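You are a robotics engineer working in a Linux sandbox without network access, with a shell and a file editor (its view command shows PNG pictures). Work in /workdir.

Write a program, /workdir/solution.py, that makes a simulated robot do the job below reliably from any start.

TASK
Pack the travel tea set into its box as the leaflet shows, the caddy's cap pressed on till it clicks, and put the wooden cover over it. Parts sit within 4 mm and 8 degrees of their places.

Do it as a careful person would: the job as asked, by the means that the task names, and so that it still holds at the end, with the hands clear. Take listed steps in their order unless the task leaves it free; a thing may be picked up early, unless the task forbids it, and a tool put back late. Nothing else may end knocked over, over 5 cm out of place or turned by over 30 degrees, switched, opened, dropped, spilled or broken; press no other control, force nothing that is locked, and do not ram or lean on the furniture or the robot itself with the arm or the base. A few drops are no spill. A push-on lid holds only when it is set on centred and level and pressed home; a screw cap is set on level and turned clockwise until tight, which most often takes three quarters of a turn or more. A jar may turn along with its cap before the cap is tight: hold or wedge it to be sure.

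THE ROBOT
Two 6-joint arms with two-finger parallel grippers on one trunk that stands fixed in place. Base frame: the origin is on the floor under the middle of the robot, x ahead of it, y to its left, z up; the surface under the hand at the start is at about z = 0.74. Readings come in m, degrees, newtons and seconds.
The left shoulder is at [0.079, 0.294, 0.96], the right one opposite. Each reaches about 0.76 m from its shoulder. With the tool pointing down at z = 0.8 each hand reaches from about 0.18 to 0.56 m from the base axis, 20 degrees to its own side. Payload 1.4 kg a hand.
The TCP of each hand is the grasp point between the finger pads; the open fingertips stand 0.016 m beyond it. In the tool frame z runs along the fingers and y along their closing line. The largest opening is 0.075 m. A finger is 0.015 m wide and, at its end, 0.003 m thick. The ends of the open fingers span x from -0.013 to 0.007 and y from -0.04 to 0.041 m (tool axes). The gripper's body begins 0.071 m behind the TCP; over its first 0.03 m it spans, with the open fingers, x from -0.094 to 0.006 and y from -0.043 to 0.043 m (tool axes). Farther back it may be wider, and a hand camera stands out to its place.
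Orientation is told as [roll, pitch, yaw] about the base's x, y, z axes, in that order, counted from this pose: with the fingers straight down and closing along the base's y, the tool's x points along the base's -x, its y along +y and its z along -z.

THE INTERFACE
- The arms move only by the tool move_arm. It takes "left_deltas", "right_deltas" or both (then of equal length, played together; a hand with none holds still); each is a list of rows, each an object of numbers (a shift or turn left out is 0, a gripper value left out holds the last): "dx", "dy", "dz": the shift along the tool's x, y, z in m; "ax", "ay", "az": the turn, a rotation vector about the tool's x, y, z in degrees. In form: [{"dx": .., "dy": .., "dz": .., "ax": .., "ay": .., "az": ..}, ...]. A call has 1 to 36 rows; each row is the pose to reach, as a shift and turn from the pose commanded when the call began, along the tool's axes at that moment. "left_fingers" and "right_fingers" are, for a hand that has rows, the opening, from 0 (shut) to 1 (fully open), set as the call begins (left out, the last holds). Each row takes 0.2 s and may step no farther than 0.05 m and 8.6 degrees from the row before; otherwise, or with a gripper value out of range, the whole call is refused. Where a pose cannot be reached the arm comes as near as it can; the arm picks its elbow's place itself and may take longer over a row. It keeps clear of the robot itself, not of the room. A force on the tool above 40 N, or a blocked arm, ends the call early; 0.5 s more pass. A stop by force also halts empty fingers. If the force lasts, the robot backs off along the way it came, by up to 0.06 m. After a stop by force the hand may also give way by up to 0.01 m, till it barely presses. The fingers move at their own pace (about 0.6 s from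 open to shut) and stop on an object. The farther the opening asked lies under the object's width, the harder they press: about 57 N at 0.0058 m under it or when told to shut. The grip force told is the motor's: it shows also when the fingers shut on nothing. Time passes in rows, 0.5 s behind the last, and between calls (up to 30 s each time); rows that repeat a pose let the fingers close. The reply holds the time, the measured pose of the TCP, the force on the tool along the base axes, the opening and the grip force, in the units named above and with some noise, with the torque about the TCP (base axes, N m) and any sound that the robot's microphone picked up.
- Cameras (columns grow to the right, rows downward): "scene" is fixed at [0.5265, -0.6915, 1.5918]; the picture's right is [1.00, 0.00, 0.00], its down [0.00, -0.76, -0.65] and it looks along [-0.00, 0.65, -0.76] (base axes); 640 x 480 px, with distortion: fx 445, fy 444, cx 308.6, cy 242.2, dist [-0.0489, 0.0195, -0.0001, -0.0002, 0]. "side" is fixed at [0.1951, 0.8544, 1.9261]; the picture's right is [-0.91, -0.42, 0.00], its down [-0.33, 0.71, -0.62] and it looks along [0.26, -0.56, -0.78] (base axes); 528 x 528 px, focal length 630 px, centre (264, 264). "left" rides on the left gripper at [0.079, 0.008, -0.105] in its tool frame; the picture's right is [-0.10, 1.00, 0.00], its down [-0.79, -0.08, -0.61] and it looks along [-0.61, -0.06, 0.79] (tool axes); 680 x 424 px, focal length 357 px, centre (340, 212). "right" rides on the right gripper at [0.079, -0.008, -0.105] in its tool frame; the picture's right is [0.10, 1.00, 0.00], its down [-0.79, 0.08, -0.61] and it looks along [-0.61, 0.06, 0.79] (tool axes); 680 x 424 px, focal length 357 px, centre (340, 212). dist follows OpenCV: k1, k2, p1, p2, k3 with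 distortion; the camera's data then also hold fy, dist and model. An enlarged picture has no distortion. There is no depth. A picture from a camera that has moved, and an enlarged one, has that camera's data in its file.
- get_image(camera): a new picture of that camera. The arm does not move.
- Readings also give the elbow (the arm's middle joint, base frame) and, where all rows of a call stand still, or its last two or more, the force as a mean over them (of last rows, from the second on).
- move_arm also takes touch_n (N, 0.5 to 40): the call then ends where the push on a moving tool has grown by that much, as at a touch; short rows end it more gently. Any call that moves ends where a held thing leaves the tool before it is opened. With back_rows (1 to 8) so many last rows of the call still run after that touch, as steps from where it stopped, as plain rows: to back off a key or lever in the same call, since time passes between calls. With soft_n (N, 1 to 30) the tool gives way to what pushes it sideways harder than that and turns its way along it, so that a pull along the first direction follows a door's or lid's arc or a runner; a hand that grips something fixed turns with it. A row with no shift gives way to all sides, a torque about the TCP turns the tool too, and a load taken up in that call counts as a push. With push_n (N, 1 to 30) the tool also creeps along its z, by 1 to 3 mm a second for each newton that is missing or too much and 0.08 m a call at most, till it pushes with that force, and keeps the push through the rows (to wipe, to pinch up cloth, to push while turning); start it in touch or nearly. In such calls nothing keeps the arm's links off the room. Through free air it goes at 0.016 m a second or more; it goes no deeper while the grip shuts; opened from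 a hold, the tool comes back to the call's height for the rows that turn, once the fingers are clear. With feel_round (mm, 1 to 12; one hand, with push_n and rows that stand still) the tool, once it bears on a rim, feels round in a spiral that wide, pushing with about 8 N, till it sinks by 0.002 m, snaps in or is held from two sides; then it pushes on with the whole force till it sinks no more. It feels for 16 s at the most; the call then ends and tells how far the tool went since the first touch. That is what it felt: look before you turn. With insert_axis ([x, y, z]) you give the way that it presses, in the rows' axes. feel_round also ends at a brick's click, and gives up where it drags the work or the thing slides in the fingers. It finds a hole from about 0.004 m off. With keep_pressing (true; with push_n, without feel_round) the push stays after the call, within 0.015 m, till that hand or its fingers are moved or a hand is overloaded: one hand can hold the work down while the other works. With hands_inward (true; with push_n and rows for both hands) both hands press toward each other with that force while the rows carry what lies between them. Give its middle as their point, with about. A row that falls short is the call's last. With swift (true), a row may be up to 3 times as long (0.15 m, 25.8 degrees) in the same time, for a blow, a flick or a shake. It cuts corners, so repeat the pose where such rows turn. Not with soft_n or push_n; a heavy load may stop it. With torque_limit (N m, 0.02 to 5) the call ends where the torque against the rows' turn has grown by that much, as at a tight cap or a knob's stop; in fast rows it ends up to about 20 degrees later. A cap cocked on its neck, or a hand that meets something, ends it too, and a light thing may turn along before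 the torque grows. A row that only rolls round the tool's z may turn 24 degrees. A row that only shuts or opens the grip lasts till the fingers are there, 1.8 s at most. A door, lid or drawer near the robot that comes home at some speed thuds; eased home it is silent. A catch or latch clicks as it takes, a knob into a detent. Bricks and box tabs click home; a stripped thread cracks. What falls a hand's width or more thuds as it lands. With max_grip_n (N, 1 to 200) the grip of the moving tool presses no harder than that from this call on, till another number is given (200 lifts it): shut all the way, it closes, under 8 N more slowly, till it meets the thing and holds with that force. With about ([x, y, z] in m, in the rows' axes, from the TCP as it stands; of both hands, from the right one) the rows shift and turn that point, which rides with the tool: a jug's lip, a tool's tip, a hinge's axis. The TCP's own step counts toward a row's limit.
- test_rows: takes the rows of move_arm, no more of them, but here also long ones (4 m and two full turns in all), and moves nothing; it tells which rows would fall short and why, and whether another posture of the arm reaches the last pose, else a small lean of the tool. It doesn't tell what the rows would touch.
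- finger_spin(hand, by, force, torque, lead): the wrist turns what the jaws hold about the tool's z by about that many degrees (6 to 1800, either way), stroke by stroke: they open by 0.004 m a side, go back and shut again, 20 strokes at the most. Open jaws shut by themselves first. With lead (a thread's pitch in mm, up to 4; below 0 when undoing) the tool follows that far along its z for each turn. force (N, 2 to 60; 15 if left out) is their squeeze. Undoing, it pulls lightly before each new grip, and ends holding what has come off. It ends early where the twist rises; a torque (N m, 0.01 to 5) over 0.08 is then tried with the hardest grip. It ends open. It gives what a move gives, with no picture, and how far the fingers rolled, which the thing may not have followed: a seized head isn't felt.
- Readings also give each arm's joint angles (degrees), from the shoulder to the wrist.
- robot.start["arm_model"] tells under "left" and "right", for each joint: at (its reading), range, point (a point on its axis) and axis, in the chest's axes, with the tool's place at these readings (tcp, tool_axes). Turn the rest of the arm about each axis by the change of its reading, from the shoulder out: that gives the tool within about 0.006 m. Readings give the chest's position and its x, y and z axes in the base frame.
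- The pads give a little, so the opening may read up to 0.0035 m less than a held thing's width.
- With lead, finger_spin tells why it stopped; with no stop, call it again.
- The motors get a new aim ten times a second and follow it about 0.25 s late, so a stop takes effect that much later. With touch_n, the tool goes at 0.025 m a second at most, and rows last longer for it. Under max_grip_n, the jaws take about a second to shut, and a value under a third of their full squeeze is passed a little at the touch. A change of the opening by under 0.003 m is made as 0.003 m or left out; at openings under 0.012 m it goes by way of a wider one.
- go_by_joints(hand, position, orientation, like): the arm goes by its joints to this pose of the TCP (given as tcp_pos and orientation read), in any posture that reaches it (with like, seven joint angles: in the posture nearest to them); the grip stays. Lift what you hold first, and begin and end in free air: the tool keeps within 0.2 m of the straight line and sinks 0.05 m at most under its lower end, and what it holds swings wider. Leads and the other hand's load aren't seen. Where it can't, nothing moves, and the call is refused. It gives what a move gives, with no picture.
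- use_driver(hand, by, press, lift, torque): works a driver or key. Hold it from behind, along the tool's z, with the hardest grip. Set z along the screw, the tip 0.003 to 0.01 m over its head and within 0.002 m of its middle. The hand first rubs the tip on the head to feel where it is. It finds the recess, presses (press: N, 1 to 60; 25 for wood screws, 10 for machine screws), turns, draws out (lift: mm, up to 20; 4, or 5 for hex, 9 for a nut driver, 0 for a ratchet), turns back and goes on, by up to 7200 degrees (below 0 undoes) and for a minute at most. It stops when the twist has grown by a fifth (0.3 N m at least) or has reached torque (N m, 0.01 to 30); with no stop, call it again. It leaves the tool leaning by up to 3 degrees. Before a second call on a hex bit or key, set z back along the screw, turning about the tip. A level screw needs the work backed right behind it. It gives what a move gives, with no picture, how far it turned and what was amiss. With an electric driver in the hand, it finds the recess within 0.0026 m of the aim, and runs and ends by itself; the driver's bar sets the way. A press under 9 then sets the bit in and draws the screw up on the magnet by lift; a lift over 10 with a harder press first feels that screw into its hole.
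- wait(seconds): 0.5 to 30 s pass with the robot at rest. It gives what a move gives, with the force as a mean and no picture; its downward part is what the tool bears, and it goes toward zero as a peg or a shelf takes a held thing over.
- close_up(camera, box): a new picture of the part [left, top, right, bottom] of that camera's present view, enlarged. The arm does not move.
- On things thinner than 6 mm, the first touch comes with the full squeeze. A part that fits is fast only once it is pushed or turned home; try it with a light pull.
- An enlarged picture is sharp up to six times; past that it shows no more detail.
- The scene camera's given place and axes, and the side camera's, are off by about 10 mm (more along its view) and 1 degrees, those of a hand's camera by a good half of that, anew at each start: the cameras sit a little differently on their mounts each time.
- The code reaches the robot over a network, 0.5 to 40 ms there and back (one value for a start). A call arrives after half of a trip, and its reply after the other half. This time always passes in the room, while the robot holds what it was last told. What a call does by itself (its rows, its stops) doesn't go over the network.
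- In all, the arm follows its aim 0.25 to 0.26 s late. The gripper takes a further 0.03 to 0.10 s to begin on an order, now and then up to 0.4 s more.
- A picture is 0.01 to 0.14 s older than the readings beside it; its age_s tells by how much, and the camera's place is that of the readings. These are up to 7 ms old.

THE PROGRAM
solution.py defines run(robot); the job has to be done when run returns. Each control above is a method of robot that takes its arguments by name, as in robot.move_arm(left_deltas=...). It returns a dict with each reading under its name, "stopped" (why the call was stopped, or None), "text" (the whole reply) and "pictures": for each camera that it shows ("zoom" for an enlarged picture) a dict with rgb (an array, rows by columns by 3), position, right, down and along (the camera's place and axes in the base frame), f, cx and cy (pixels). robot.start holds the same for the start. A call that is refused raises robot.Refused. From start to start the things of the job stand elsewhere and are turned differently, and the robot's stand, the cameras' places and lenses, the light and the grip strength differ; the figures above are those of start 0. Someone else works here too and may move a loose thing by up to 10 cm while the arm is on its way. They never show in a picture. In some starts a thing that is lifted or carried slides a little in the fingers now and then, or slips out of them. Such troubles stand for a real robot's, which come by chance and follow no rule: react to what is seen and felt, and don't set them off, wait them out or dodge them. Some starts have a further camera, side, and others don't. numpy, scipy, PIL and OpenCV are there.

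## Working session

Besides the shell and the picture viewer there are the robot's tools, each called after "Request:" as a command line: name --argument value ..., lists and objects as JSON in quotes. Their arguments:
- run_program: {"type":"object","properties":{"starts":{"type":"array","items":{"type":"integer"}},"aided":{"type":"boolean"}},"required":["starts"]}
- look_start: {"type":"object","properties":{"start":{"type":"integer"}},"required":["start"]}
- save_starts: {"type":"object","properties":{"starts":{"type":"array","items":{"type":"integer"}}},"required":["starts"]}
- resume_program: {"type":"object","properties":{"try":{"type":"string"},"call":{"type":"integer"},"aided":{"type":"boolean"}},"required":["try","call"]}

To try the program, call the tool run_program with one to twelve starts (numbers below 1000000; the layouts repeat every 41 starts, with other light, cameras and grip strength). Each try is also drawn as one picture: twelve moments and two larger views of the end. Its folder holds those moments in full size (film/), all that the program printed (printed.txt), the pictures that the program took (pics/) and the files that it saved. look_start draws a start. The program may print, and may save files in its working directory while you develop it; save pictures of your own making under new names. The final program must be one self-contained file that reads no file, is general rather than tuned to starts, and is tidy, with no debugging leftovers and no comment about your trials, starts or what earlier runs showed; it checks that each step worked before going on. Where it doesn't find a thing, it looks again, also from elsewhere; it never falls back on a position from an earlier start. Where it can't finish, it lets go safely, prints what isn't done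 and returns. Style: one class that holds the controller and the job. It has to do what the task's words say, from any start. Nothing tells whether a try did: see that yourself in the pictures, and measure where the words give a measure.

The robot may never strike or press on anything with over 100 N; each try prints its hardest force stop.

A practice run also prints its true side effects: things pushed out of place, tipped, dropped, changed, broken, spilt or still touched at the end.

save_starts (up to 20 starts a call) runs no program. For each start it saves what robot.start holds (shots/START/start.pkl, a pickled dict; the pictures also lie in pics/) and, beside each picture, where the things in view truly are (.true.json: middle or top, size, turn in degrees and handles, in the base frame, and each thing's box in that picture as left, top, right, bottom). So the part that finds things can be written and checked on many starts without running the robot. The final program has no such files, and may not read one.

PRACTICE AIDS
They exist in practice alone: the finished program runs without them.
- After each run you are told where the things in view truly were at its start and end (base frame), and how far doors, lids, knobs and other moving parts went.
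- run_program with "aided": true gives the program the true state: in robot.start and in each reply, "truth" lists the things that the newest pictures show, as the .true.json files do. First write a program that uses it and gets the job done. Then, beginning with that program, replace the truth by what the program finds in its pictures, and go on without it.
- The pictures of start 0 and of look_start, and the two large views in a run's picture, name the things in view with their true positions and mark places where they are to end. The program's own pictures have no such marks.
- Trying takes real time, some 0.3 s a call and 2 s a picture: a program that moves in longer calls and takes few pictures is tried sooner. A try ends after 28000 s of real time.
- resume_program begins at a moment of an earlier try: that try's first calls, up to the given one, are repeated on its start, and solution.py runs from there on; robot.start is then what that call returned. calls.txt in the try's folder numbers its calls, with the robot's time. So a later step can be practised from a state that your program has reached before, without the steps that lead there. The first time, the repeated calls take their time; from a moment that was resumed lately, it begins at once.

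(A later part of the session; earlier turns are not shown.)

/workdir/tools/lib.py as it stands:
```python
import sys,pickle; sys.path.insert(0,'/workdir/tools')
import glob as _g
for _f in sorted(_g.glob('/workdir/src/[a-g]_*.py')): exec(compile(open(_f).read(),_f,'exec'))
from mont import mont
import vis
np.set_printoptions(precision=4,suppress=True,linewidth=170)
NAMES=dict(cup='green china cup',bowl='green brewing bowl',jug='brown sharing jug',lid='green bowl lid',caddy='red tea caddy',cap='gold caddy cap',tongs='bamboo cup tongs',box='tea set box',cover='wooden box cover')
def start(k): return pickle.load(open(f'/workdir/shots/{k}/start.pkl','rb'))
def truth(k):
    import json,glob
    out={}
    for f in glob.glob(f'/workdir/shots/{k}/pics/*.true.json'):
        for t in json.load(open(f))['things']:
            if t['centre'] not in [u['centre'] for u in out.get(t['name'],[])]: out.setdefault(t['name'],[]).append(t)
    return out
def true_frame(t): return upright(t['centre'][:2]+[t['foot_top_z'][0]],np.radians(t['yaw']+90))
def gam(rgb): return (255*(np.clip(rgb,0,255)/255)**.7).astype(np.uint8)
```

```bash
cd /workdir; cat src/f_job.py
```

```text
# --------------------------------------------------------------------- job

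TABLE, TRAY, ABOVE_PARTS = 0.74, 0.744, 0.822
IN_FRONT = (0.49, -0.05, TABLE)  # where the search for the box begins
SIGHT = unit(np.array([-0.45, 0, 0.89]))  # the way past the fingertips that a hand's camera is aimed along

# For each joint: its stiffness in N m, the weight of the arm that it bears as if at the hand in N,
# how far it trails its command without load, the smallest step worth asking of it, and its play.
STIFFNESS = np.array([80, 80, 80, 10, 10, 10])
OWN_WEIGHT = np.array([0, 16, 15, 1.75, 1.75, 0])
FRICTION = np.array([0.18, 0.18, 0.05, 0.3, 0.27, 0.24]) * DEG
LEAST_STEP = np.array([0.04, 0.08, 0.08, 0.08, 0.2, 0.2]) * DEG
BACKLASH = np.array([0.13, 0, 0, 0, 0.04, 0.12]) * DEG

# How each thing is held, in mm: height and width where the pads meet it, how far that spot
# lies behind the fingertips, the opening before, and how far it may dip if it turns between the pads.
GRASPS = {kind: Record(height=height * MM, width=width * MM, bite=bite * MM, opening=opening * MM, dip=dip * MM)
          for kind, (height, width, bite, opening, dip) in dict(
              bowl=(49, 64, 17, 75, 12), lid=(25, 18, 9, 40, 14), jug=(61, 56, 18, 75, 12), cup=(31, 50, 12, 68, 10),
              caddy=(39, 46, 13, 64, 10), cap=(11, 46, 6, 62, 10), tongs=(15, 16, 11, 36, 45),
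              cover=(BAR_HEIGHT, 12, 16, 29, 24)).items()}

# Where each thing sits on its base, the height at which it enters and the play there, in mm.
SEATS = {pair: Record(frame=pose(np.r_[spot, height] * MM), depth=(entry - height) * MM, play=play * MM)
         for pair, (spot, height, entry, play) in {
             ("bowl", "box"): (HOLES["bowl"][0], SLAB_TOP, FOAM_TOP, 2.5),
             ("lid", "bowl"): ((0, 0), 44, 50, 2),
             ("jug", "box"): (HOLES["jug"][0], SLAB_TOP, FOAM_TOP, 2.5),
             ("cup", "box"): (HOLES["cup"][0], SLAB_TOP, FOAM_TOP, 2.5),
             ("cup", "cup"): ((0, 0), 10, 32, 2.5),
             ("caddy", "box"): (HOLES["caddy"][0], SLAB_TOP, FOAM_TOP, 1.4),
             ("cap", "caddy"): ((0, 0), 49.4, 59.5, 1.4),
             ("tongs", "box"): (CRADLE, FOAM_TOP, CRADLE_TOP, 2.4),
             ("cover", "box"): ((0, 0), SLAB_TOP, FOAM_TOP, 2)}.items()}

LEAFLET = [("bowl", "box"), ("lid", "bowl"), ("jug", "box"), ("cup", "box"), *[("cup", "cup")] * 3,
           ("caddy", "box"), ("cap", "caddy"), ("tongs", "box"), ("cover", "box")]
RELEASE, COVER_WEIGHT = 12 * MM, 3.6
KEYED = ("jug", "tongs", "cover")
TURNS = np.arange(-42, 43, 6) * DEG
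GOOD_FIT = dict(box=0.7, cover=0.6, bowl=0.5, lid=0.55, jug=0.5, cup=0.45, caddy=0.55, cap=0.55, tongs=0.6)


def droop(chain, angles):
    """How far each joint gives way for each newton that hangs from the hand."""
    return forward(chain, angles)[1][:, 2] / STIFFNESS


def pad_spot(grasp):
    """The point between the pads, in the tool frame, that is to meet the thing."""
    return np.array([0.35 * MM, 0, 14.4 * MM]) - grasp.bite * np.array([0.36, 0, 0.93])


class Trouble(Exception):
    """A step didn't work out."""


class BoxMoved(Trouble):
    """The box isn't where it was last seen."""


class Thing:
    """What is known of one object; home is where it was found, base what it is packed on."""

    def __init__(self, kind, frame):
        self.kind, self.shape, self.frame, self.home, self.base = kind, SHAPES[kind], frame, frame, None
        self.turn_sigma = 3 if kind in ("tongs", "cover") else 0.01
        self.checked = False


class Packer:
    """Drives the two arms and packs the box."""

    def __init__(self, robot):
        self.robot = robot
        self.arms = [self.make_arm("left", 1), self.make_arm("right", -1)]
        self.box = Thing("box", upright(IN_FRONT))
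        self.things = []
        self.sightings = []
        self.spots = []
        self.watching = None
        self.clicked = False
        self.reply = robot.start
        self.note()

    # ---- the arms

    def make_arm(self, hand, side):
        chain = read_arm(self.robot.start, hand)
        mount = inverse(chain.tool) @ camera_of(self.robot.start["pictures"][hand])
        return Record(hand=hand, side=side, chain=chain, told_mount=mount, mount=mount, errors=np.zeros(18),
                      angles=chain.zero, command=chain.zero, slack=np.zeros(6), sag=np.zeros(6),
                      load=None, grip=None, origin=None, weight=0.0, adrift=False)

    def note(self):
        for arm in self.arms:
            angles, position, orientation, arm.width = (
                self.reply[f"{arm.hand}_{name}"] for name in ("joint angles", "tcp_pos", "orientation", "width"))
            told = pose(position, Rotation.from_euler("xyz", orientation, degrees=True).as_matrix() * [-1, 1, -1])
            self.track(arm, np.array(angles)[JOINTS] * DEG, 0.03 * DEG, told, 0.04 * DEG)

    def track(self, arm, angles, angle_noise, told, turn_noise):
        """Blends joint readings and a told pose, and works out where the tool really is."""
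        frames, effects = forward(arm.chain, angles)
        weights = 1 / np.repeat([0.12 * MM, turn_noise], 3)
        slopes, misses = effects[0] * weights[:, None], pose_errors(told[None], frames)[0] * weights
        angles = angles + np.linalg.solve(slopes.T @ slopes + np.eye(6) / angle_noise ** 2, slopes.T @ misses)
        arm.slack = np.clip(arm.slack + angles - arm.angles, -BACKLASH, BACKLASH)
        arm.angles = angles
        arm.tool = true_tools(arm.chain, angles - arm.slack, arm.errors)[0]
        if arm.load:
            arm.load.frame = arm.tool @ arm.grip

    def solve(self, arm, tools, margin=1.5 * DEG):
        """Joint angles that really bring the tool to these poses, and the distance left to each."""
        offsets, (shoulder, flange) = arm.errors[:6], mountings(arm.chain, arm.errors)
        limits = arm.chain.limits + [margin, -margin] + offsets[:, None]
        goals = inverse(shoulder) @ np.array(tools) @ inverse(flange)
        angles, left = backward(arm.chain, goals, limits, arm.angles + offsets)
        return angles - offsets, left

    def send(self, arm, commands, opening=None, **options):
        """Commands rows of joint angles."""
        rows = [arm.command]
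        for command in np.clip(commands, *(arm.chain.limits + np.array([0.3, -0.3]) * DEG).T):
            step = difference(*forward(arm.chain, [rows[-1], command])[0])
            pieces = 1 + int(max(np.linalg.norm(step[:3]) / 0.04, np.linalg.norm(step[3:]) / (7 * DEG)))
            rows += list(np.linspace(rows[-1], command, pieces + 1)[1:])
        if opening is not None:
            options[f"{arm.hand}_fingers"] = float(np.clip(opening / OPENING, 0, 1))
        for first in range(0, len(rows) - 1, 36):
            start, *aims = forward(arm.chain, rows[first:first + 37])[0]
            steps = [difference(start, aim) / np.repeat([1, DEG], 3) for aim in aims]
            deltas = [dict(zip(("dx", "dy", "dz", "ax", "ay", "az"), map(float, step))) for step in steps]
            self.reply = self.robot.move_arm(**{f"{arm.hand}_deltas": deltas}, **options)
            self.note()
            self.clicked |= any(sound in self.reply.get("heard", "") for sound in ("snap", "click"))
            arm.command = rows[first + len(aims)]
            arm.adrift |= "out of reach" in self.reply["text"]
            if self.reply["stopped"]:
                arm.command, arm.adrift = arm.angles, False
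                # An arm that merely sags under its load can be reported as blocked.
                if arm.weight and "blocked" in self.reply["stopped"] and np.abs(rows[-1] - arm.angles).max() < 10 * DEG:
                    return
                raise Trouble(f"the {arm.hand} arm stopped: {self.reply['stopped']}")

    def rest(self, arm):
        """Commands the arm to be where it is, whatever it was told before."""
        arm.command = arm.angles + arm.weight * droop(arm.chain, arm.angles)[0]
        arm.sag, arm.adrift = np.zeros(6), False
        told = forward(arm.chain, arm.command)[0][0]
        orientation = Rotation.from_matrix(told[:3, :3] * [-1, 1, -1]).as_euler("xyz", degrees=True)
        with suppress(self.robot.Refused):
            self.reply = self.robot.go_by_joints(hand=arm.hand, position=told[:3, 3].tolist(),
                                                 orientation=orientation.tolist(),
                                                 like=np.insert(arm.command / DEG, 2, 0).tolist())
            self.note()

    def drive(self, arm, path, opening=None, touching=False):
        """Takes the joints along a path, leading each by its load, friction and backlash."""
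        give = droop(arm.chain, [arm.angles, *path])
        frictions = FRICTION + 0.11 * np.abs(give) * (OWN_WEIGHT + arm.weight)
        last, slack, most = arm.angles - arm.slack, arm.slack, frictions[0] + 0.1 * DEG
        trailing = np.clip(arm.command - arm.angles - arm.sag - arm.weight * give[0], -most, most)
        heading, commands = np.zeros(6), []
        for angles, friction, yielding in zip(path, frictions[1:], give[1:]):
            way = np.sign(angles - last) * (np.abs(angles - last) > np.where(heading, 0.02 * DEG, LEAST_STEP))
            last, heading = np.where(way, angles, last), np.where(way, way, heading)
            lead = heading * np.maximum(friction, heading * trailing * (len(path) < 9)) + arm.weight * yielding
            slack = np.where(way, way * BACKLASH, slack)
            commands.append(last + slack + arm.sag + lead)
        self.send(arm, commands + commands[-1:], opening)
        surprise = arm.command - arm.angles - arm.sag - lead
        if touching or self.reply["stopped"]:
            return
        if arm.adrift or np.abs(surprise).max() > 3.5 * DEG:
            self.rest(arm)
            if np.linalg.norm(true_tools(arm.chain, path[-1], arm.errors)[0, :3, 3] - arm.tool[:3, 3]) > 0.015:
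                raise Trouble(f"the {arm.hand} arm fell short")
            return
        usual = np.clip(surprise, -0.4 * DEG, 0.4 * DEG)
        arm.sag = arm.sag + surprise - usual + 0.3 * usual * (heading != 0)

    def bear(self, arm, weight):
        """Takes up a weight, or hands it over to what the load stands on, without moving."""
        change, arm.weight = (weight - arm.weight) * droop(arm.chain, arm.angles)[0], weight
        if change.any():
            self.send(arm, np.linspace(arm.command, arm.command + change, 7)[1:])

    def move(self, arm, *goals, pace=0.012, touching=False):
        """Moves the tool along straight lines through the goals."""
        path, left = self.solve(arm, glide(arm.tool, goals, pace))
        if left[-1] > 3 * MM or left.max() > 15 * MM:
            raise Trouble(f"the {arm.hand} arm can't reach there")
        self.drive(arm, path, touching=touching)

    def lower(self, arm, depth, touching=False):
        self.move(arm, shifted(arm.tool, -depth * UP), pace=0.005, touching=touching)

    def lift(self, arm, height):
        self.move(arm, shifted(arm.tool, height * UP))

    def set_fingers(self, arm, opening):
        self.send(arm, [arm.command], opening)

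    def clearance(self, arm, tools, width, skip=(), load=None):
        """How far hand and load keep from the table and the things, at each of the tool poses."""
        fingers = finger_points(width)
        if load:
            fingers = np.vstack([fingers, carry(arm.grip, load.shape.edges[::3, :3])])
        tools = np.array(tools)
        points = np.vstack([fingers, BULK]) @ tools[:, :3, :3].transpose(0, 2, 1) + tools[:, None, :3, 3]
        gaps = points[..., 2] - np.r_[np.full(len(fingers), TRAY - 15 * MM), np.full(len(BULK), TRAY + 12 * MM)]
        for shape, frame in self.bodies(arm.load, *skip):
            gaps = np.minimum(gaps, shape.body(carry(inverse(frame), points)))
        return gaps.min(1)

    def bodies(self, *skip):
        return [(thing.shape, thing.frame) for thing in self.things if thing not in skip]

    def travel(self, arm, goal, opening=None):
        self.take_turn(arm)
        self.drive(arm, self.route(arm, goal, max(arm.width, opening or 0)), opening)

    def route(self, arm, goal, width):
        """A path that goes up, across and down, no higher than is needed to clear everything."""
        if self.solve(arm, [goal])[1][0] > 3 * MM:
            raise Trouble(f"the {arm.hand} arm can't reach there")
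        ends = [arm.tool, goal]
        dip = GRASPS[arm.load.kind].dip if arm.load else 0
        for level in min(end[2, 3] for end in ends) + np.arange(0, 0.25, 0.012):
            corners = [shifted(end, max(0, level - end[2, 3]) * UP) for end in ends]
            across = true_tools(arm.chain, self.solve(arm, glide(corners[0], corners[1:], 0.015))[0], arm.errors)
            room = self.clearance(arm, shifted(across, -dip * UP), width, load=arm.load).min()
            if room > (0.018 if level < 1.0 else 0.009):
                way = [corner for corner, end in zip(corners, ends) if corner[2, 3] > end[2, 3] + MM]
                return self.solve(arm, glide(arm.tool, [*way, goal], 0.028))[0]
        raise Trouble(f"the {arm.hand} arm finds no free way")

    def park(self, arm):
        aside = tool_pose((0.29, arm.side * 0.45, 0.96), 10 * DEG, arm.side * 25 * DEG)
        self.drive(arm, self.route(arm, aside, arm.width))

    def take_turn(self, arm):
        """Gets the other arm out of this one's way."""
        other = self.other(arm)
        if other is not self.watching and (other.tool[0, 3] > 0.33 or other.side * other.tool[1, 3] < 0.4):
            self.park(other)

    def other(self, arm):
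        return self.arms[arm is self.arms[0]]

    def nearer(self, point):
        return self.arms[int(point[1] < 0)]

    def bearing(self, arm, point):
        x, y, _ = point - arm.chain.points[0]
        return np.arctan2(y, x)

    # ---- looking

    def look(self, arm, zoom=None, times=3):
        """A view from the hand's camera; zoom is a point to enlarge so many times."""
        if arm is self.watching:
            zoom, times = self.box.frame[:3, 3] + 0.04 * UP, 1.6
        if zoom is None:
            picture = self.robot.get_image(camera=arm.hand)["pictures"][arm.hand]
        else:
            whole = make_view(self.robot.start["pictures"][arm.hand], arm.tool @ arm.mount)
            half = whole.centre / times
            middle = np.clip(project(whole, zoom), half, 2 * whole.centre - half)
            window = [float(value) for value in (*(middle - half), *(middle + half))]
            picture = self.robot.close_up(camera=arm.hand, box=window)["pictures"]["zoom"]
        self.track(arm, arm.angles, 0.3 * DEG, camera_of(picture) @ inverse(arm.told_mount), 0.02 * DEG)
        view = make_view(picture, arm.tool @ arm.mount)
        hide_hand(view, arm.tool, arm.width)
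        if arm is self.watching and self.other(arm).load:
            hide(view, carry(self.other(arm).tool, np.vstack([BULK, finger_points(0.012)])))
        return view

    def viewpoint(self, arm, point, distance, tilt, swing, roll):
< truncated lines 284-662 >
...f.place_cover if arm.load.kind == "cover" else self.place
        try:
            place(arm, base, eye)
        except BoxMoved:
            self.lift(arm, 0.06 if eye is arm else max(0.0, ABOVE_PARTS + 0.03 - arm.load.frame[2, 3]))
            self.follow_box(self.spot_box(self.look(eye), self.box.frame, 0.12))
            place(arm, base, eye)

    def sight(self, arm, base, eye, spot):
        """Looks where the load's seat is, and how far the load is from it."""
        view = self.look(eye)
        self.see_load(arm, view, *[base.frame @ spot] * (eye is not arm), trust=0.3 * (arm.load.kind == "tongs"))
        target = self.see_base(view, base)[0] @ spot
        return target, difference(target, arm.load.frame)

    def place(self, arm, base, eye):
        """Brings the load over its seat, lines it up and lowers it."""
        thing = arm.load
        seat = SEATS[thing.kind, base.kind]
        spot = seat.frame @ upright((0, 0, 0), self.seat_yaw(arm, base))
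        height = seat.depth + 0.012 + GRASPS[thing.kind].dip
        self.travel(arm, shifted(base.frame @ spot, height * UP) @ inverse(arm.grip))
        for attempt in range(16):
            if thing.kind == "cap" and self.clicked:
                return
            target, miss = self.sight(arm, base, eye, spot)
            gap, lean = miss[2] - seat.depth, np.linalg.norm(miss[3:5])
            twist = abs(miss[5]) * thing.shape.radius * (thing.kind in KEYED)
            # A nested cup is let go before the fingertips meet the rim below it.
            tips = carry(inverse(arm.grip), finger_points(arm.width))[:, 2].min()
            rest = seat.depth + MM - tips if base.kind == "cup" else -MM
            if miss[2] < max(rest, 0) + 2 * MM and lean * thing.shape.radius < 2.5 * MM:
                return
            if thing.kind == "cap" and gap < -2 * MM:
                return
            allowed = seat.play * (0.55 + 0.04 * attempt)
            straight = lean < 2 * DEG and lean * thing.shape.radius < 2 * MM and twist < 0.7 * allowed
            if straight and np.hypot(np.linalg.norm(miss[:2]), twist) < allowed and -MM < gap < 5 * MM:
                self.insert(arm, gap, seat.depth - rest)
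                continue
            hover = shifted(target, (seat.depth + 2.5 * MM) * UP)
            goal = shifted(arm.tool, hover[:3, 3] - thing.frame[:3, 3]) if straight else hover @ inverse(arm.grip)
            raised = [shifted(arm.tool, (0.012 - gap) * UP)] * bool(gap < 0.008)
            self.move(arm, *raised, shifted(goal, 0.012 * UP), goal, pace=0.006)
        raise Trouble(f"the {thing.kind} doesn't go into its place")

    def place_cover(self, arm, box, eye):
        """Hooks one corner of the cover over the foam, draws it up to the foam and lets the rest down."""
        seat = SEATS["cover", "box"]
        outward = np.array([-1, eye.side, 0])
        corner, tipping = outward * [0.085, 0.124, 0], np.array([-eye.side * 3, -4, 0]) * DEG

        def holding(target, offset, height, tipped):
            low = pose(corner + offset * MM * outward + height * MM * UP, turn(tipped * tipping))
            return target @ low @ pose(-corner) @ inverse(arm.grip)
        self.travel(arm, holding(box.frame @ seat.frame, 0, 100, 0))
        for attempt in range(14):
            target, miss = self.sight(arm, box, eye, seat.frame)
            if miss[2] + np.abs(miss[3:5]) @ [0.124, 0.085] < seat.depth - 4 * MM:
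                return
            if attempt % 2:
                way = ((3.5, 13, 1), (3.5, 5, 1), (-2.5, 5, 1), (-2.5, 2, 0.5), (-1.5, 0, 0), (0, -5, 0))
                self.move(arm, *(holding(target, *stage) for stage in way), pace=0.004, touching=True)
            else:
                raised = [shifted(arm.tool, 0.02 * UP)] * bool(attempt)
                self.move(arm, *raised, holding(target, 0, 35, 0), holding(target, 3.5, 19, 1), pace=0.008)
        raise Trouble("the cover doesn't go into its place")

    def insert(self, arm, gap, depth):
        """Lowers the load by the gap and then so deep into its seat, unless it lands on the edge."""
        entry = arm.tool[2, 3] - gap
        self.lower(arm, gap + min(6 * MM, depth), touching=True)
        reached = entry - arm.tool[2, 3]
        if 2.5 * MM < reached < depth - 1.5 * MM:
            self.lower(arm, depth - reached, touching=True)

    def let_go(self, arm, thing):
        self.bear(arm, 0)
        arm.load = None
        self.set_fingers(arm, GRASPS[thing.kind].width + RELEASE)
        self.withdraw(arm)

    def withdraw(self, arm):
        """Draws the fingers off a thing: upward, or backward where they lie one over the other."""
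        self.move(arm, shifted(arm.tool, 0.035 * (-arm.tool[:3, 2] if abs(arm.tool[2, 1]) > 0.45 else UP)))

    def put_back(self, arm):
        """Sets the load down at its home, or else as and where it was taken."""
        thing = arm.load
        goal = thing.home @ inverse(arm.grip)
        if self.solve(arm, [goal, shifted(goal, 0.03 * UP)])[1].max() > MM:
            goal = arm.origin
        if np.linalg.norm(goal[:2, 3] - arm.tool[:2, 3]) > 0.02:
            with suppress(Trouble):
                self.lift(arm, 0.03)
            self.travel(arm, shifted(goal, 0.012 * UP))
        self.move(arm, shifted(goal, -MM * UP), pace=0.005, touching=True)
        thing.frame = levelled(thing.frame, thing.home[2, 3])
        self.let_go(arm, thing)

    def seated(self, view, thing):
        """Whether a thing sits in its place on its base; None if it isn't made out."""
        try:
            frame, correction = self.see_base(view, thing.base)
        except BoxMoved:
            if self.measure(view, self.box, spread(3, 2, 0.5, 0.7)).seen < 0.25:
                return None
            raise
        seat = frame @ SEATS[thing.kind, thing.base.kind].frame
        proper = seat @ upright((0, 0, 0), yaw_of(thing.frame) - yaw_of(seat))
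        verdict = None
        for sigma, guesses in ((spread(2, 0.4, 1, thing.turn_sigma), [proper]),
                               (spread(3, 3, 3, thing.turn_sigma), [proper, thing.frame])):
            match = self.measure(view, thing, sigma, *guesses)
            if not verdict and match.quality > GOOD_FIT[thing.kind] and match.seen > 0.3:
                thing.frame, miss = inverse(correction) @ match.frame, difference(seat, match.frame)
                askew = np.linalg.norm(miss[3:5]) > 5 * DEG or (thing.kind in KEYED and abs(miss[5]) > 6 * DEG)
                verdict = not askew and np.linalg.norm(miss[:2]) < 3.5 * MM and abs(miss[2]) < 2.5 * MM
        return verdict

    def inspect(self, arm, *things):
        """Checks that things sit in their places, and looks from elsewhere at any that don't seem to."""
        view = self.look(arm)
        for thing in things:
            verdicts = [self.seated(view, thing)]
            for swing in (0, 30, -30):
                if not verdicts[-1]:
                    middle = carry(thing.frame, thing.shape.height / 2 * UP)
                    view = self.look_at(arm, middle, 0.25 + thing.shape.radius, 10, swing)
                    verdicts.append(self.seated(view, thing))
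            if not verdicts[-1]:
                thing.base = None
                if all(verdict is None for verdict in verdicts):
                    self.lose(thing)
                raise Trouble(f"the {thing.kind} doesn't sit in its place")
            thing.checked = True

    # ---- the job

    def next_step(self):
        """The kind of thing that the leaflet packs next and what it goes on, or None."""
        top = dict(box=self.box)
        for kind, base in LEAFLET:
            packed = [thing for thing in self.things if thing.kind == kind and thing.base is top[base]]
            if not packed:
                return kind, top[base]
            top[kind] = packed[0]
        return None

    def take_stock(self):
        if not self.loose("cover"):
            self.find_cover()
        beside = np.r_[self.box.home[:2, 3], TRAY]
        self.survey(self.spots + [beside + shift for shift in ((0, -0.3, 0), (0, 0.3, 0))])
        self.spots = []
        if self.next_step()[0] in self.missing():
            self.find_in_seat(*self.next_step())
        if self.missing():
            raise Trouble(f"no {self.missing()[0]} is to be seen")

    def find_in_seat(self, kind, base):
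        """Looks whether a thing that has been lost is already in its place."""
        thing = Thing(kind, base.frame @ SEATS[kind, base.kind].frame)
        thing.base = base
        view = self.look_at(self.closest_to_box(), thing.frame[:3, 3], 0.28, 10)
        if self.seated(view, thing):
            self.things.append(thing)

    def pack(self, kind, base):
        thing = min(self.loose(kind), key=lambda thing: np.linalg.norm(thing.frame[:2, 3] - base.frame[:2, 3]))
        if kind == "jug":
            self.read_spout(self.nearer(thing.frame[:3, 3] - self.box.frame[:3, 3]), thing)
        seat = base.frame @ SEATS[kind, base.kind].frame
        plan = self.plan_askew(thing, seat) if kind == "tongs" else self.plan(thing, thing.frame, seat, base)
        if plan.merit < 110 and kind != "tongs":
            relay = self.plan_relay(thing, seat, base)
            if relay.merit > plan.merit + 5:
                self.pick(relay.arm, thing, relay.hold)
                thing.home = relay.spot
                self.put_back(relay.arm)
                plan = self.plan(thing, thing.frame, seat, base)
        if not plan.merit:
            raise Trouble(f"no hand can take the {kind} to its place")
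        arm = plan.arm
        self.pick(arm, thing, plan.hold)
        self.clicked = False
        self.deliver(arm, base, arm)
        if kind == "cap":
            self.press_cap(arm)
        thing.base, thing.checked = base, False
        self.let_go(arm, thing)
        self.check(arm, thing)

    def check(self, arm, thing):
        if thing.kind == "jug":
            self.read_spout(arm, thing)
        self.inspect(arm, thing)

    def press_cap(self, arm):
        """Presses harder and harder till the cap clicks, then eases off."""
        start = arm.tool
        for depth in np.arange(18, 75, 8) * MM:
            if not self.clicked and not self.reply["stopped"]:
                with suppress(Trouble):
                    self.drive(arm, self.solve(arm, [shifted(start, -depth * UP)] * 2)[0], touching=True)
        self.send(arm, [arm.angles + arm.sag] * 2)
        if not self.clicked:
            raise Trouble("the cap doesn't click")

    def watch(self, eye, busy):
        """Sets a camera beside the box, clear of the other hand's poses, and corrects its pose by the box."""
        hand = np.vstack([BULK, finger_points(0)])
        taken = np.vstack([carry(tool, hand) for tool in busy])
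        for swing in (12, 20, 28, 36):
            tool = self.viewpoint(eye, self.box.frame[:3, 3] - 0.01 * UP, 0.48, 24, -eye.side * swing, 0)
            if cdist(carry(tool, hand), taken).min() > 0.07:
                break
        self.travel(eye, tool, 0.0)
        self.watching = eye
        match = self.spot_box(self.look(eye), self.box.frame, 0.05)
        if not match or np.linalg.norm(match.frame[:3, 3] - self.box.frame[:3, 3]) > 6 * MM:
            raise BoxMoved("the box isn't where it was")
        error = inverse(eye.tool) @ self.box.frame @ inverse(match.frame) @ eye.tool
        eye.errors[6:12] = difference(np.eye(4), mountings(eye.chain, eye.errors)[1] @ error)

    def put_on_cover(self):
        cover = self.loose("cover")[0]
        arm, hold = self.plan_cover(cover)
        eye = self.other(arm)
        self.look_at(eye, self.box.frame[:3, 3], 0.33, 10)
        bases = [thing.base for thing in self.things]
        self.inspect(eye, *[thing for thing in self.things if thing.base and thing not in bases])
        setting = self.box.frame @ SEATS["cover", "box"].frame @ hold
        self.watch(eye, [shifted(setting, height * UP) for height in (0, 0.05, 0.1)])
        self.pick(arm, cover, hold)
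        self.deliver(arm, self.box, eye)
        cover.base, cover.checked = self.box, False
        self.let_go(arm, cover)
        self.inspect(eye, cover)
        self.watching = None

    def unchecked(self):
        return [thing for thing in self.things if thing.base and not thing.checked]

    def advance(self):
        if not self.unchecked():
            self.take_stock()
        if self.unchecked():
            return self.check(self.closest_to_box(), self.unchecked()[0])
        kind, base = self.next_step()
        return self.put_on_cover() if kind == "cover" else self.pack(kind, base)

    def closest_to_box(self):
        return min(self.arms, key=lambda arm: np.linalg.norm(arm.tool[:3, 3] - self.box.frame[:3, 3]))

    def free_hands(self):
        self.watching = None
        for arm in self.arms:
            if arm.load and arm.width > GRASPS[arm.load.kind].width - 9 * MM:
                self.put_back(arm)
            elif arm.load:
                self.forget(arm.load)
                arm.load, arm.weight = None, 0.0
                self.rest(arm)
                self.withdraw(arm)
            elif self.clearance(arm, [arm.tool], 0)[0] < 5 * MM:
                self.withdraw(arm)

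    def recover(self):
        self.free_hands()
        self.follow_box(self.seek_box(self.closest_to_box()))

    def persist(self, step, tries, remedy=None):
        for attempt in range(tries):
            try:
                if attempt and remedy:
                    remedy()
                return step()
            except Trouble as trouble:
                if attempt == tries - 1:
                    raise
                print(f"Trying again, as {trouble}.")

    def undone(self):
        """The parts that aren't yet known to sit in their places."""
        kinds = [kind for kind, _ in LEAFLET]
        for thing in self.things:
            if thing.base and thing.checked:
                kinds.remove(thing.kind)
        return kinds

    def work(self):
        for _ in range(2 * len(LEAFLET)):
            if self.undone():
                self.persist(self.advance, 5, self.recover)
        if self.undone():
            raise Trouble("parts don't stay in their places")
        for arm in self.arms:
            self.park(arm)

    def run(self):
        try:
            self.calibrate()
            self.work()
        except (Trouble, self.robot.Refused) as trouble:
            self.give_up(trouble)

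    def give_up(self, trouble):
        """Lets go safely and tells what isn't done."""
        print(f"Stopped, as {trouble}. Not packed: {', '.join(self.undone()) or 'nothing'}.")
        with suppress(Trouble, self.robot.Refused):
            self.persist(self.free_hands, 3)
        for arm in self.arms:
            if not arm.load:
                with suppress(Trouble, self.robot.Refused):
                    self.park(arm)


def run(robot):
    Packer(robot).run()
```

```bash
cd /workdir; sed -n 284,480p src/f_job.py
```

```text
        """A tool pose that looks at a point from as steeply above as the arm can; angles in degrees."""
        heading = self.bearing(arm, point) + swing * DEG
        tools = [tool_pose((0, 0, 0), angle * DEG, heading, roll * DEG) for angle in range(tilt, 56, 4)]
        tools = [shifted(tool, point - carry(tool, arm.told_mount[:3, 3] + distance * SIGHT)) for tool in tools]
        tools = [shifted(tool, max(0, ABOVE_PARTS + 0.03 - tool[2, 3]) * UP) for tool in tools]
        usable = (self.solve(arm, tools, 17 * DEG)[1] < MM) & (self.clearance(arm, tools, OPENING) > 0.02)
        if not usable.any():
            raise Trouble(f"the {arm.hand} hand finds no place to look from")
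        return tools[usable.argmax()]

    def look_at(self, arm, point, distance, tilt=0, swing=0, roll=0):
        self.travel(arm, self.viewpoint(arm, point, distance, tilt, swing, roll), 0.0)
        return self.look(arm)

    def measure(self, view, thing, sigma, *guesses, reaches=(14, 9, 6, 4, 3, 2.5)):
        """The thing's pose in the view, if it is near where it is expected or near a guess."""
        return settle(view, thing.shape, guesses or [thing.frame], sigma, self.bodies(thing), reaches)

    # ---- calibration

    def calibrate(self):
        for arm in self.arms:
            arm.mount, quality = fit_mount(self.robot.start["pictures"][arm.hand], arm.told_mount, arm.width)
            self.park(arm)
            if quality < 0.7:
                picture = self.robot.get_image(camera=arm.hand)["pictures"][arm.hand]
                arm.mount, quality = fit_mount(picture, arm.told_mount, arm.width)
            if quality < 0.6:
                raise Trouble(f"the {arm.hand} camera doesn't make out its fingers")
        self.persist(self.calibrate_arms, 3)
        self.box.home = self.box.frame
        self.things.append(self.box)

    def calibrate_arms(self):
        self.sightings = []
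        for arm in self.arms:
            self.add_sighting(arm, self.seek_box(arm))
            for distance, tilt, swing, roll in ((0.32, 20, -40, 0), (0.3, 34, -15, 0), (0.3, 34, 20, 0),
                                                (0.33, 0, 40, 0), (0.31, 20, 0, -40), (0.31, 20, 0, 40)):
                match = None
                with suppress(Trouble):
                    view = self.look_at(arm, self.box.frame[:3, 3], distance, tilt, swing, roll)
                    match = self.spot_box(view, self.box.frame, 0.05)
                if match:
                    self.add_sighting(arm, match)
            if sum(sighting.arm is arm for sighting in self.sightings) < 5:
                raise Trouble(f"the {arm.hand} camera got too few views of the box")

    def seek_box(self, arm):
        for shift in ((0, 0, 0), (0, 0.1, 0), (0, -0.1, 0), (-0.08, 0, 0)):
            guess = shifted(self.box.frame, shift)
            match = self.spot_box(self.look_at(arm, guess[:3, 3], 0.38, 12), guess, 0.16)
            if match:
                return match
        raise Trouble("the box is nowhere to be seen")

    def spot_box(self, view, guess, span):
        """Finds the box, with what is packed in it, within span of the guess."""
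        def around(frame):
            change = frame @ inverse(self.box.frame)
            return [(thing.shape, change @ thing.frame if thing.base else thing.frame)
                    for thing in self.things if thing is not self.box]

        def best(frames, reaches=(14, 9, 6, 4, 3, 2.5)):
            return max((fit([view], self.box.shape, frame, spread(30, 30, 5, 8), around(frame), reaches)
                        for frame in frames), key=support)
        match = best([guess])
        if match.quality < 0.9:
            places = search(view, self.box.shape, guess, span, np.arange(-18, 19, 6) * DEG, 4.0, count=4)
            rough = best([guess, *places], (24, 18, 14, 10, 7, 5, 4, 3, 2.5)).frame
            match = best([nudged(rough, np.array([0, 0, 0, x, y, 0]) * DEG) for x in (-3, 0, 3) for y in (-3, 0, 3)])
        packed = any(thing.base for thing in self.things)
        return match if match.quality > (0.75 if packed else 0.82) and match.seen > 0.4 else None

    def add_sighting(self, arm, match):
        """Finds the errors of both arms, and the place of the box, that explain all sightings."""
        self.sightings.append(Record(arm=arm, angles=arm.angles - arm.slack, tool=inverse(match.frame) @ arm.tool))
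        prior = np.r_[np.full(6, 2.5 * DEG), spread(3, 3, 1.5, 1.5), spread(8, 6, 1.5, 1.5)]
        noise = spread(0.7, 0.7, 0.15, 0.2)

        def box_at(values):
            return upright((*values[36:38], TABLE), values[38])

        def misses(values):
            rows = [values[:36] / np.tile(prior, 2)]
            for each, errors in zip(self.arms, values[:36].reshape(2, 18)):
                own = [sighting for sighting in self.sightings if sighting.arm is each]
                if own:
                    seen = box_at(values) @ np.array([sighting.tool for sighting in own])
                    rows.append(pose_errors(seen, true_tools(each.chain, [s.angles for s in own], errors)) / noise)
            return np.concatenate([row.ravel() for row in rows])
        values = np.r_[self.arms[0].errors, self.arms[1].errors, self.box.frame[:2, 3], yaw_of(self.box.frame)]
        result = least_squares(misses, values, x_scale=0.01)
        if np.abs(result.fun).max() > 5:
            self.box.frame = levelled(match.frame, TABLE)
            raise Trouble("the views of the box don't agree")
        self.box.frame = box_at(result.x)
        for each, errors in zip(self.arms, result.x[:36].reshape(2, 18)):
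            each.errors = errors
            each.tool = true_tools(each.chain, each.angles - each.slack, errors)[0]

    # ---- finding the parts

    def loose(self, *kinds):
        return [thing for thing in self.things if thing.kind in kinds and not thing.base]

    def missing(self):
        """The kinds of parts of which fewer are known than the leaflet shows."""
        kinds = [kind for kind, _ in LEAFLET[:-1]]
        return [kind for kind in dict.fromkeys(kinds)
                if sum(thing.kind == kind for thing in self.things) < kinds.count(kind)]

    def survey(self, spots):
        """Looks round each spot in turn, and then from other sides, until all parts are known."""
        for shift, distance, swing in ((0.015, 0.36, 0), (-0.05, 0.33, 15), (0.03, 0.33, -25), (0, 0.4, 35)):
            for spot in spots:
                if self.missing():
                    arm = self.nearer(spot - self.box.frame[:3, 3])
                    view = self.look_at(arm, spot + (shift, 0, 0.02), distance, swing=swing * arm.side)
                    self.find_parts(arm, view, spot)

    def find_parts(self, arm, view, spot):
        finds = []
        for kind in self.missing():
            yaws, count = TURNS if kind == "tongs" else (0,), 8 if kind == "cup" else 3
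            for place in search(view, SHAPES[kind], upright(spot), 0.16, yaws, 2.5, self.bodies(), count):
                match = fit([view], SHAPES[kind], place, spread(8, 2, 0.5, 8), self.bodies())
                if match.quality > 0.6 * GOOD_FIT[kind] and match.seen > 0.4:
                    finds.append((support(match), Thing(kind, levelled(match.frame, spot[2]))))
        for _, thing in sorted(finds, key=lambda find: -find[0]):
            if thing.kind in self.missing() and not any(overlap(thing, other) for other in self.things):
                close = self.look(arm, zoom=carry(thing.frame, thing.shape.height / 2 * UP))
                match = self.measure(close, thing, spread(4, 2, 0.5, 4))
                if match.quality > GOOD_FIT[thing.kind] and match.count > 40:
                    thing.frame = thing.home = levelled(match.frame, spot[2])
                    self.things.append(thing)

    def find_cover(self):
        arm = self.nearer(self.box.frame[:3, 3])
        for x, y, swing in ((0.22, 0, 0), (0.22, 0, -25 * arm.side), (0.25, 0.1, 0), (0.25, -0.1, 0)):
            guess = shifted(self.box.frame, (x, y, 0))
            view = self.look_at(arm, guess[:3, 3] + 0.06 * UP, 0.42, 12, swing)
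            places = search(view, SHAPES["cover"], guess, 0.12, TURNS, 3.0, self.bodies(), 5)
            match = best_fit([view], SHAPES["cover"], places, spread(15, 3, 0.6, 8), self.bodies())
            if match.quality > GOOD_FIT["cover"] and match.seen > 0.5:
                self.things.append(Thing("cover", levelled(match.frame, TABLE)))
                return
        raise Trouble("the cover is nowhere to be seen")

    def refresh(self, view):
        """Forgets a loose thing near the camera that has gone from its place."""
        for thing in self.loose(*GRASPS):
            if np.linalg.norm(thing.frame[:3, 3] - view.camera[:3, 3]) < 0.33:
                match = self.measure(view, thing, spread(4, 2, 1, 4))
                if match.seen > 0.7 and match.quality < 0.45 * GOOD_FIT[thing.kind]:
                    self.lose(thing)

    def forget(self, thing):
        self.things.remove(thing)
        self.spots.insert(0, np.r_[thing.frame[:2, 3], TRAY])

    def lose(self, thing):
        self.forget(thing)
        raise Trouble(f"the {thing.kind} isn't where it was")

    def read_spout(self, arm, jug):
        """Turns the jug's frame to where its spout points."""
        middle, seen = carry(jug.frame, 0.05 * UP), False
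        for swing in (0, 30, -30):
            self.look_at(arm, middle, 0.26, 0, swing)
            view = self.look(arm, zoom=middle)
            match = self.measure(view, jug, spread(4, 2, 1, 0.01), reaches=(30, 20, 14, 9, 6, 4, 3, 2.5))
            if match.quality > GOOD_FIT["jug"]:
                seen, (yaw, score) = True, spout_yaw(view, match.frame, self.bodies(jug))
                if score > 7:
                    jug.frame = jug.frame @ upright((0, 0, 0), yaw)
                    return
        if not seen and not jug.base:
            self.lose(jug)
        raise Trouble("the jug's spout can't be made out")

    # ---- planning

    def merits(self, arm, tools, width, skip):
        """Rates tool poses by room, reach and comfort; those below zero won't do."""
        tools = np.array(tools)
        outward = unit((tools[:, :3, 3] - arm.chain.points[0]) * [1, 1, 0])
        angles, left = self.solve(arm, tools, 5 * DEG)
        stretch = self.solve(arm, shifted(tools, 0.07 * UP + 0.015 * outward), 5 * DEG)[1]
        room = np.minimum(*(self.clearance(arm, shifted(tools, height * UP), width, skip) for height in (0, 0.02)))
        merit = 50 + np.minimum(room, 0.014) / MM - stretch / MM - 0.03 * np.abs(angles[:, 5]) / DEG
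        return np.where((left < MM) & (room > 2 * MM), merit, -100)

    def plan(self, thing, start, end, base=None):
        """The arm, and the tool's pose in the thing's frame, that best suit both ends of a move."""
        grasp = GRASPS[thing.kind]
        headings = dict(jug=[*range(-135, -40, 10), *range(45, 140, 10)], tongs=[-90, 90])
```

```bash
cd /workdir; sed -n 480,665p src/f_job.py; cat tools/plantest.py
```

```text
        headings = dict(jug=[*range(-135, -40, 10), *range(45, 140, 10)], tongs=[-90, 90])
        tilts = np.arange(14, 63, 4)[:, None]
        # The tongs are taken a little off their middle, so that the camera sees both their ends.
        spot = (-0.01 * (thing.kind == "tongs"), 0, grasp.height)
        holds = [upright((0, 0, 0), heading * DEG) @ tool_pose(spot, tilt * DEG, 0) @ pose(-pad_spot(grasp))
                 for tilt in tilts.ravel() for heading in headings.get(thing.kind, range(-180, 180, 12))]
        best = Record(merit=0)
        for arm in self.arms:
            if max(np.linalg.norm(frame[:2, 3] - arm.chain.points[0, :2]) for frame in (start, end)) < 0.72:
                taking = self.merits(arm, start @ holds, grasp.opening, [thing]).reshape(len(tilts), -1)
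                setting = self.merits(arm, end @ holds, grasp.width + RELEASE, [thing, base]).reshape(len(tilts), -1)
                if thing.kind not in KEYED:
                    setting = setting.max(1, keepdims=True)
                merit = taking + setting - 0.15 * tilts - 4 * np.maximum(tilts - 44, 0)
                merit = np.where(np.minimum(taking, setting) > 0, np.maximum(merit, 1), 0)
                if merit.max() > best.merit:
                    best = Record(merit=merit.max(), arm=arm, hold=holds[merit.argmax()])
        return best

    def plan_askew(self, tongs, seat):
        """The best move of the tongs, which may be taken a little askew, as the shutting fingers line them up."""
        best = Record(merit=0)
        for skew in range(-28, 29, 7):
            twist = upright((0, 0, 0), skew * DEG)
            plan = self.plan(tongs, tongs.frame @ twist, seat, self.box)
            if plan.merit * (1 - abs(skew) / 200) > best.merit:
                best = Record(merit=plan.merit * (1 - abs(skew) / 200), arm=plan.arm, hold=twist @ plan.hold)
        return best

    def plan_relay(self, thing, seat, base):
        """The best move to a spot in front of the box, judged also by the move from there to the seat."""
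        best = Record(merit=0)
        for y in (-0.07, 0, 0.07):
            spot = upright(np.maximum(carry(self.box.frame, (-0.165, y, 0)), (0.29, -1, 0)), yaw_of(seat))
            outline = carry(spot, thing.shape.edges[:, :3])
            if min(shape.body(carry(inverse(frame), outline)).min() for shape, frame in self.bodies(thing)) > 0.02:
                first = self.plan(thing, thing.frame, spot)
                first.merit, first.spot = min(first.merit, self.plan(thing, spot, seat, base).merit), spot
                best = max(best, first, key=lambda option: option.merit)
        return best

    def strain(self, arm, tools):
        """How far the tool would hang from its command with the cover, as a share of what the robot allows."""
        angles = self.solve(arm, tools)[0]
        lags = pose_errors(forward(arm.chain, angles + COVER_WEIGHT * droop(arm.chain, angles))[0], tools)
        return np.maximum(np.linalg.norm(lags[:, :3], axis=1) / 0.085, np.linalg.norm(lags[:, 3:], axis=1) / (13 * DEG))

    def plan_cover(self, cover):
        """The arm, and the hold on the bar from the side, that suit both ends of the move."""
        grasp, seat = GRASPS["cover"], self.box.frame @ SEATS["cover", "box"].frame
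        choices = [(tilt, skew, roll) for tilt in range(32, 75, 3) for skew in range(-32, 33, 8) for roll in (-90, 90)]
        holds = [tool_pose(grasp.height * UP, tilt * DEG, 0, roll * DEG) @ pose(rotation=turn([0, skew * DEG, 0]))
                 @ pose(-pad_spot(grasp)) for tilt, skew, roll in choices]
        options = []
        for arm in self.arms:
            taking, setting = cover.frame @ holds, seat @ holds
            outward = unit((cover.frame[:3, 3] - arm.chain.points[0]) * [1, 1, 0])
            needed = [shifted(taking, 0.004 * outward), shifted(taking, 0.04 * UP), setting, shifted(setting, 0.1 * UP)]
            reach = np.max([self.solve(arm, tools, 5 * DEG)[1] for tools in needed], 0)
            stretch = self.solve(arm, shifted(taking, 0.1 * UP + 0.02 * outward), 10 * DEG)[1]
            room = self.clearance(arm, taking, grasp.opening)
            merit = 50 + np.minimum(room, 0.007) / MM * 3 - stretch / MM - np.abs(choices) @ [0.15, 0.1, 0]
            merit -= 100 * np.maximum(np.maximum(self.strain(arm, taking), self.strain(arm, setting)) - 0.88, 0)
            # At the box the wrist is to keep to its own side, away from the hand that watches.
            merit -= 60 * np.maximum(arm.side * setting[:, 1, 2] + 0.05, 0)
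            merit = np.where((reach < MM) & (room > 2 * MM), np.maximum(merit, 1), 0)
            options.append((merit.max(), arm, holds[merit.argmax()]))
        merit, arm, hold = max(options, key=lambda option: option[0])
        if merit <= 0:
            raise Trouble("no hand can take the cover to its place")
        return arm, hold

    def seat_yaw(self, arm, base):
        """How the load is to be turned on its base: as the leaflet shows, or as suits the arm."""
        thing = arm.load
        if thing.kind in KEYED:
            return 0
        seat = base.frame @ SEATS[thing.kind, base.kind].frame
        yaws = np.arange(-180, 180, 6) * DEG
        tools = [seat @ upright((0, 0, 0), yaw) @ inverse(arm.grip) for yaw in yaws]
        merits = self.merits(arm, tools, arm.width + RELEASE, [base])
        if merits.max() < 0:
            raise Trouble(f"the {thing.kind} can't be set down as it is held")
        return yaws[merits.argmax()]

    # ---- picking and placing

    def pick(self, arm, thing, hold):
        grasp = GRASPS[thing.kind]
        if thing.kind == "cover":
            way, clear, high = -(thing.frame @ hold)[:3, 2], grasp.bite + 0.018, grasp.bite + 0.045
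        else:
            way, clear = UP, thing.shape.height - grasp.height + grasp.bite + 0.01
            high = max(clear + 0.015, ABOVE_PARTS + grasp.bite - thing.frame[2, 3] - grasp.height)
        self.travel(arm, shifted(thing.frame @ hold, high * way + 0.005 * UP), grasp.opening)
        view = self.look(arm)
        self.refresh(view)
        self.follow(view, thing)
        self.move(arm, shifted(thing.frame @ hold, clear * way))
        lead = np.zeros(3)
        for attempt in range(4):
            self.follow(self.look(arm), thing)
            goal = thing.frame @ hold
            self.move(arm, shifted(goal, lead + clear * way), shifted(goal, lead), pace=0.007)
            miss = arm.tool[:3, 3] - goal[:3, 3]
            if np.linalg.norm(miss) < ((5 if thing.kind == "cover" else 3) + 0.4 * attempt) * MM:
                break
            lead = np.clip(lead - 0.4 * miss, -3 * MM, 3 * MM)
            self.move(arm, shifted(arm.tool, clear * way))
        else:
            raise Trouble(f"the fingers don't get round the {thing.kind}")
        self.set_fingers(arm, 0)
        if not -7 * MM < arm.width - grasp.width < 4 * MM:
            self.let_go(arm, thing)
            raise Trouble(f"the {thing.kind} isn't gripped")
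        if thing.kind == "tongs":
            closing = arm.tool[:3, 1] @ thing.frame[:3, :3]
            thing.frame = thing.frame @ upright((0, 0, 0), np.arctan(closing[1] / closing[0]))
        arm.load, arm.origin, arm.grip = thing, arm.tool, inverse(arm.tool) @ thing.frame
        arm.grip = shifted(arm.grip, [0, -carry(arm.grip, grasp.height * UP)[1], 0])
        self.bear(arm, COVER_WEIGHT * (thing.kind == "cover"))
        self.lift(arm, 0.02)
        self.see_load(arm, self.look(arm))

    def follow(self, view, thing):
        match = self.measure(view, thing, spread(4, 2.5, 1.5, thing.turn_sigma))
        if match.quality < GOOD_FIT[thing.kind]:
            self.lose(thing)
        thing.frame = match.frame if lean_of(match.frame) > 4 * DEG else levelled(match.frame, match.frame[2, 3])

    def see_load(self, arm, view, *guesses, trust=0.0):
        """Measures how the load sits in the fingers, where it may have slid; trust favours the grip known so far."""
        thing = arm.load
        if arm.width < GRASPS[thing.kind].width - 9 * MM:
            raise Trouble(f"the {thing.kind} has left the fingers")
        sigma = spread(3, 3, 3, thing.turn_sigma) * ([0.2, 0.7, 0.7, 1, 0.25, 0.25] if thing.kind == "tongs" else 1)
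        match = self.measure(view, thing, sigma, thing.frame, *guesses)
        if match.quality < 0.85:
            slid = slides(view, thing.shape, arm.tool, arm.grip, self.bodies(thing))
            other = best_fit([view], thing.shape, slid, sigma, self.bodies(thing), (4, 3, 2.5, 2.5))
            if thing.kind == "cover":
                bar = BAR_HEIGHT * MM * UP
                rolled = [thing.frame @ pose(bar, turn([0, angle * DEG, 0])) @ pose(-bar)
                          for angle in (-15, -10, -5, 5, 10, 15)]
                other = max(other, self.measure(view, thing, sigma, *rolled), key=support)
            if other.quality > match.quality + 0.05 and other.count > 0.9 * match.count:
                match = other
        if trust:
            kept = fit([view], thing.shape, thing.frame, sigma / 3, self.bodies(thing), (3, 2.5))
            match = kept if (1 + trust) * support(kept) > support(match) else match
        if match.quality < GOOD_FIT[thing.kind] * (0.8 if thing.kind == "tongs" else 1):
            raise Trouble(f"the {thing.kind} can't be made out in the fingers")
        thing.frame, arm.grip = match.frame, inverse(arm.tool) @ match.frame
        if thing.kind == "tongs" and lean_of(arm.origin @ arm.grip) > 10 * DEG:
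            raise Trouble("the tongs have turned in the fingers")

    def see_base(self, view, base):
        """Where the base is in this view, and the correction that the box shows for the view."""
        match = self.measure(view, self.box, spread(3, 0.2, 0.1, 1) if self.watching else spread(3, 2, 0.5, 0.7))
        if match.quality < GOOD_FIT["box"]:
            raise BoxMoved("the box isn't where it was")
        correction = match.frame @ inverse(self.box.frame)
        if base is self.box:
            return match.frame, correction
        seat = match.frame @ SEATS[base.kind, "box"].frame
        match = self.measure(view, base, spread(1, 0.7, 0.7, 0.01), correction @ base.frame, reaches=(6, 4, 3, 2.5))
        frame = match.frame if match.quality > GOOD_FIT[base.kind] else correction @ base.frame
        # The play that a thing has on its base is used to keep it over the hole in the foam.
        share = dict(cup=0.7, bowl=0.4).get(base.kind, 0)
        return shifted(frame, share * (seat - frame)[:3, 3] * [1, 1, 0]), correction

    def follow_box(self, match):
        """Takes the box, and all that is packed in it, to be where it has now been seen."""
        if not match:
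            raise Trouble("the box is out of sight")
        change = levelled(match.frame, TABLE) @ inverse(self.box.frame)
        for thing in self.things:
            if thing.base or thing is self.box:
                thing.frame = change @ thing.frame

    def deliver(self, arm, base, eye):
        """Places the load, watched by the camera of the arm eye; goes after the box if that is moved."""
        place = self.place_cover if arm.load.kind == "cover" else self.place
        try:
            place(arm, base, eye)
        except BoxMoved:
from lib import *
import time
def world(k):
    s=start(k); p=Packer(Record(start=s)); T=truth(k)
    p.box.frame=true_frame(T[NAMES['box']][0]); p.things=[p.box]
    for kind in NAMES:
        if kind!='box':
            for t in T.get(NAMES[kind],[]):
                p.things.append(Thing(kind,true_frame(t) if kind in KEYED else upright(true_frame(t)[:3,3])))

    for a in p.arms:
        a.angles=p.solve(a,[tool_pose((0.29,a.side*0.45,0.96),10*DEG,a.side*25*DEG)])[0][0]
    return p
if __name__=='__main__':
  for k in map(int,sys.argv[1:]):
    p=world(k); packed=dict(box=p.box); out=[]; t0=time.time()
    for kind,b in LEAFLET:
        base=packed[b]; th=min([t for t in p.things if t.kind==kind and not t.base],key=lambda t:np.linalg.norm(t.frame[:2,3]-base.frame[:2,3]))
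        seat=base.frame@SEATS[kind,b].frame
        try:
            arm,hold=p.plan(th,base); g=GRASPS[kind]; tool=th.frame@hold
            c1=p.clearance(arm,[tool],g.opening,[th])[0]; arm.load,arm.grip,arm.width=th,inverse(hold),g.width; y=p.seat_yaw(arm,base); t2=seat@upright((0,0,0),y)@hold
            c2=p.clearance(arm,[t2],g.width+RELEASE,[base])[0]; arm.load=None
            hd=lambda t:np.degrees(np.arctan2(t[1,2],t[0,2]))
            out.append(f"{kind}:{arm.hand[0]}{np.degrees(np.arccos(-tool[2,2])):.0f}/{hd(tool):.0f}/{hd(t2):.0f}({c1/MM:.0f},{c2/MM:.0f})")
        except Trouble as e: out.append(f'{kind}:FAIL')
        th.frame=seat; th.base=base; packed[kind]=th
    print(k,(p.box.frame[:2,3]/MM).round(),' '.join(out),f'{time.time()-t0:.0f}s',flush=True)
```

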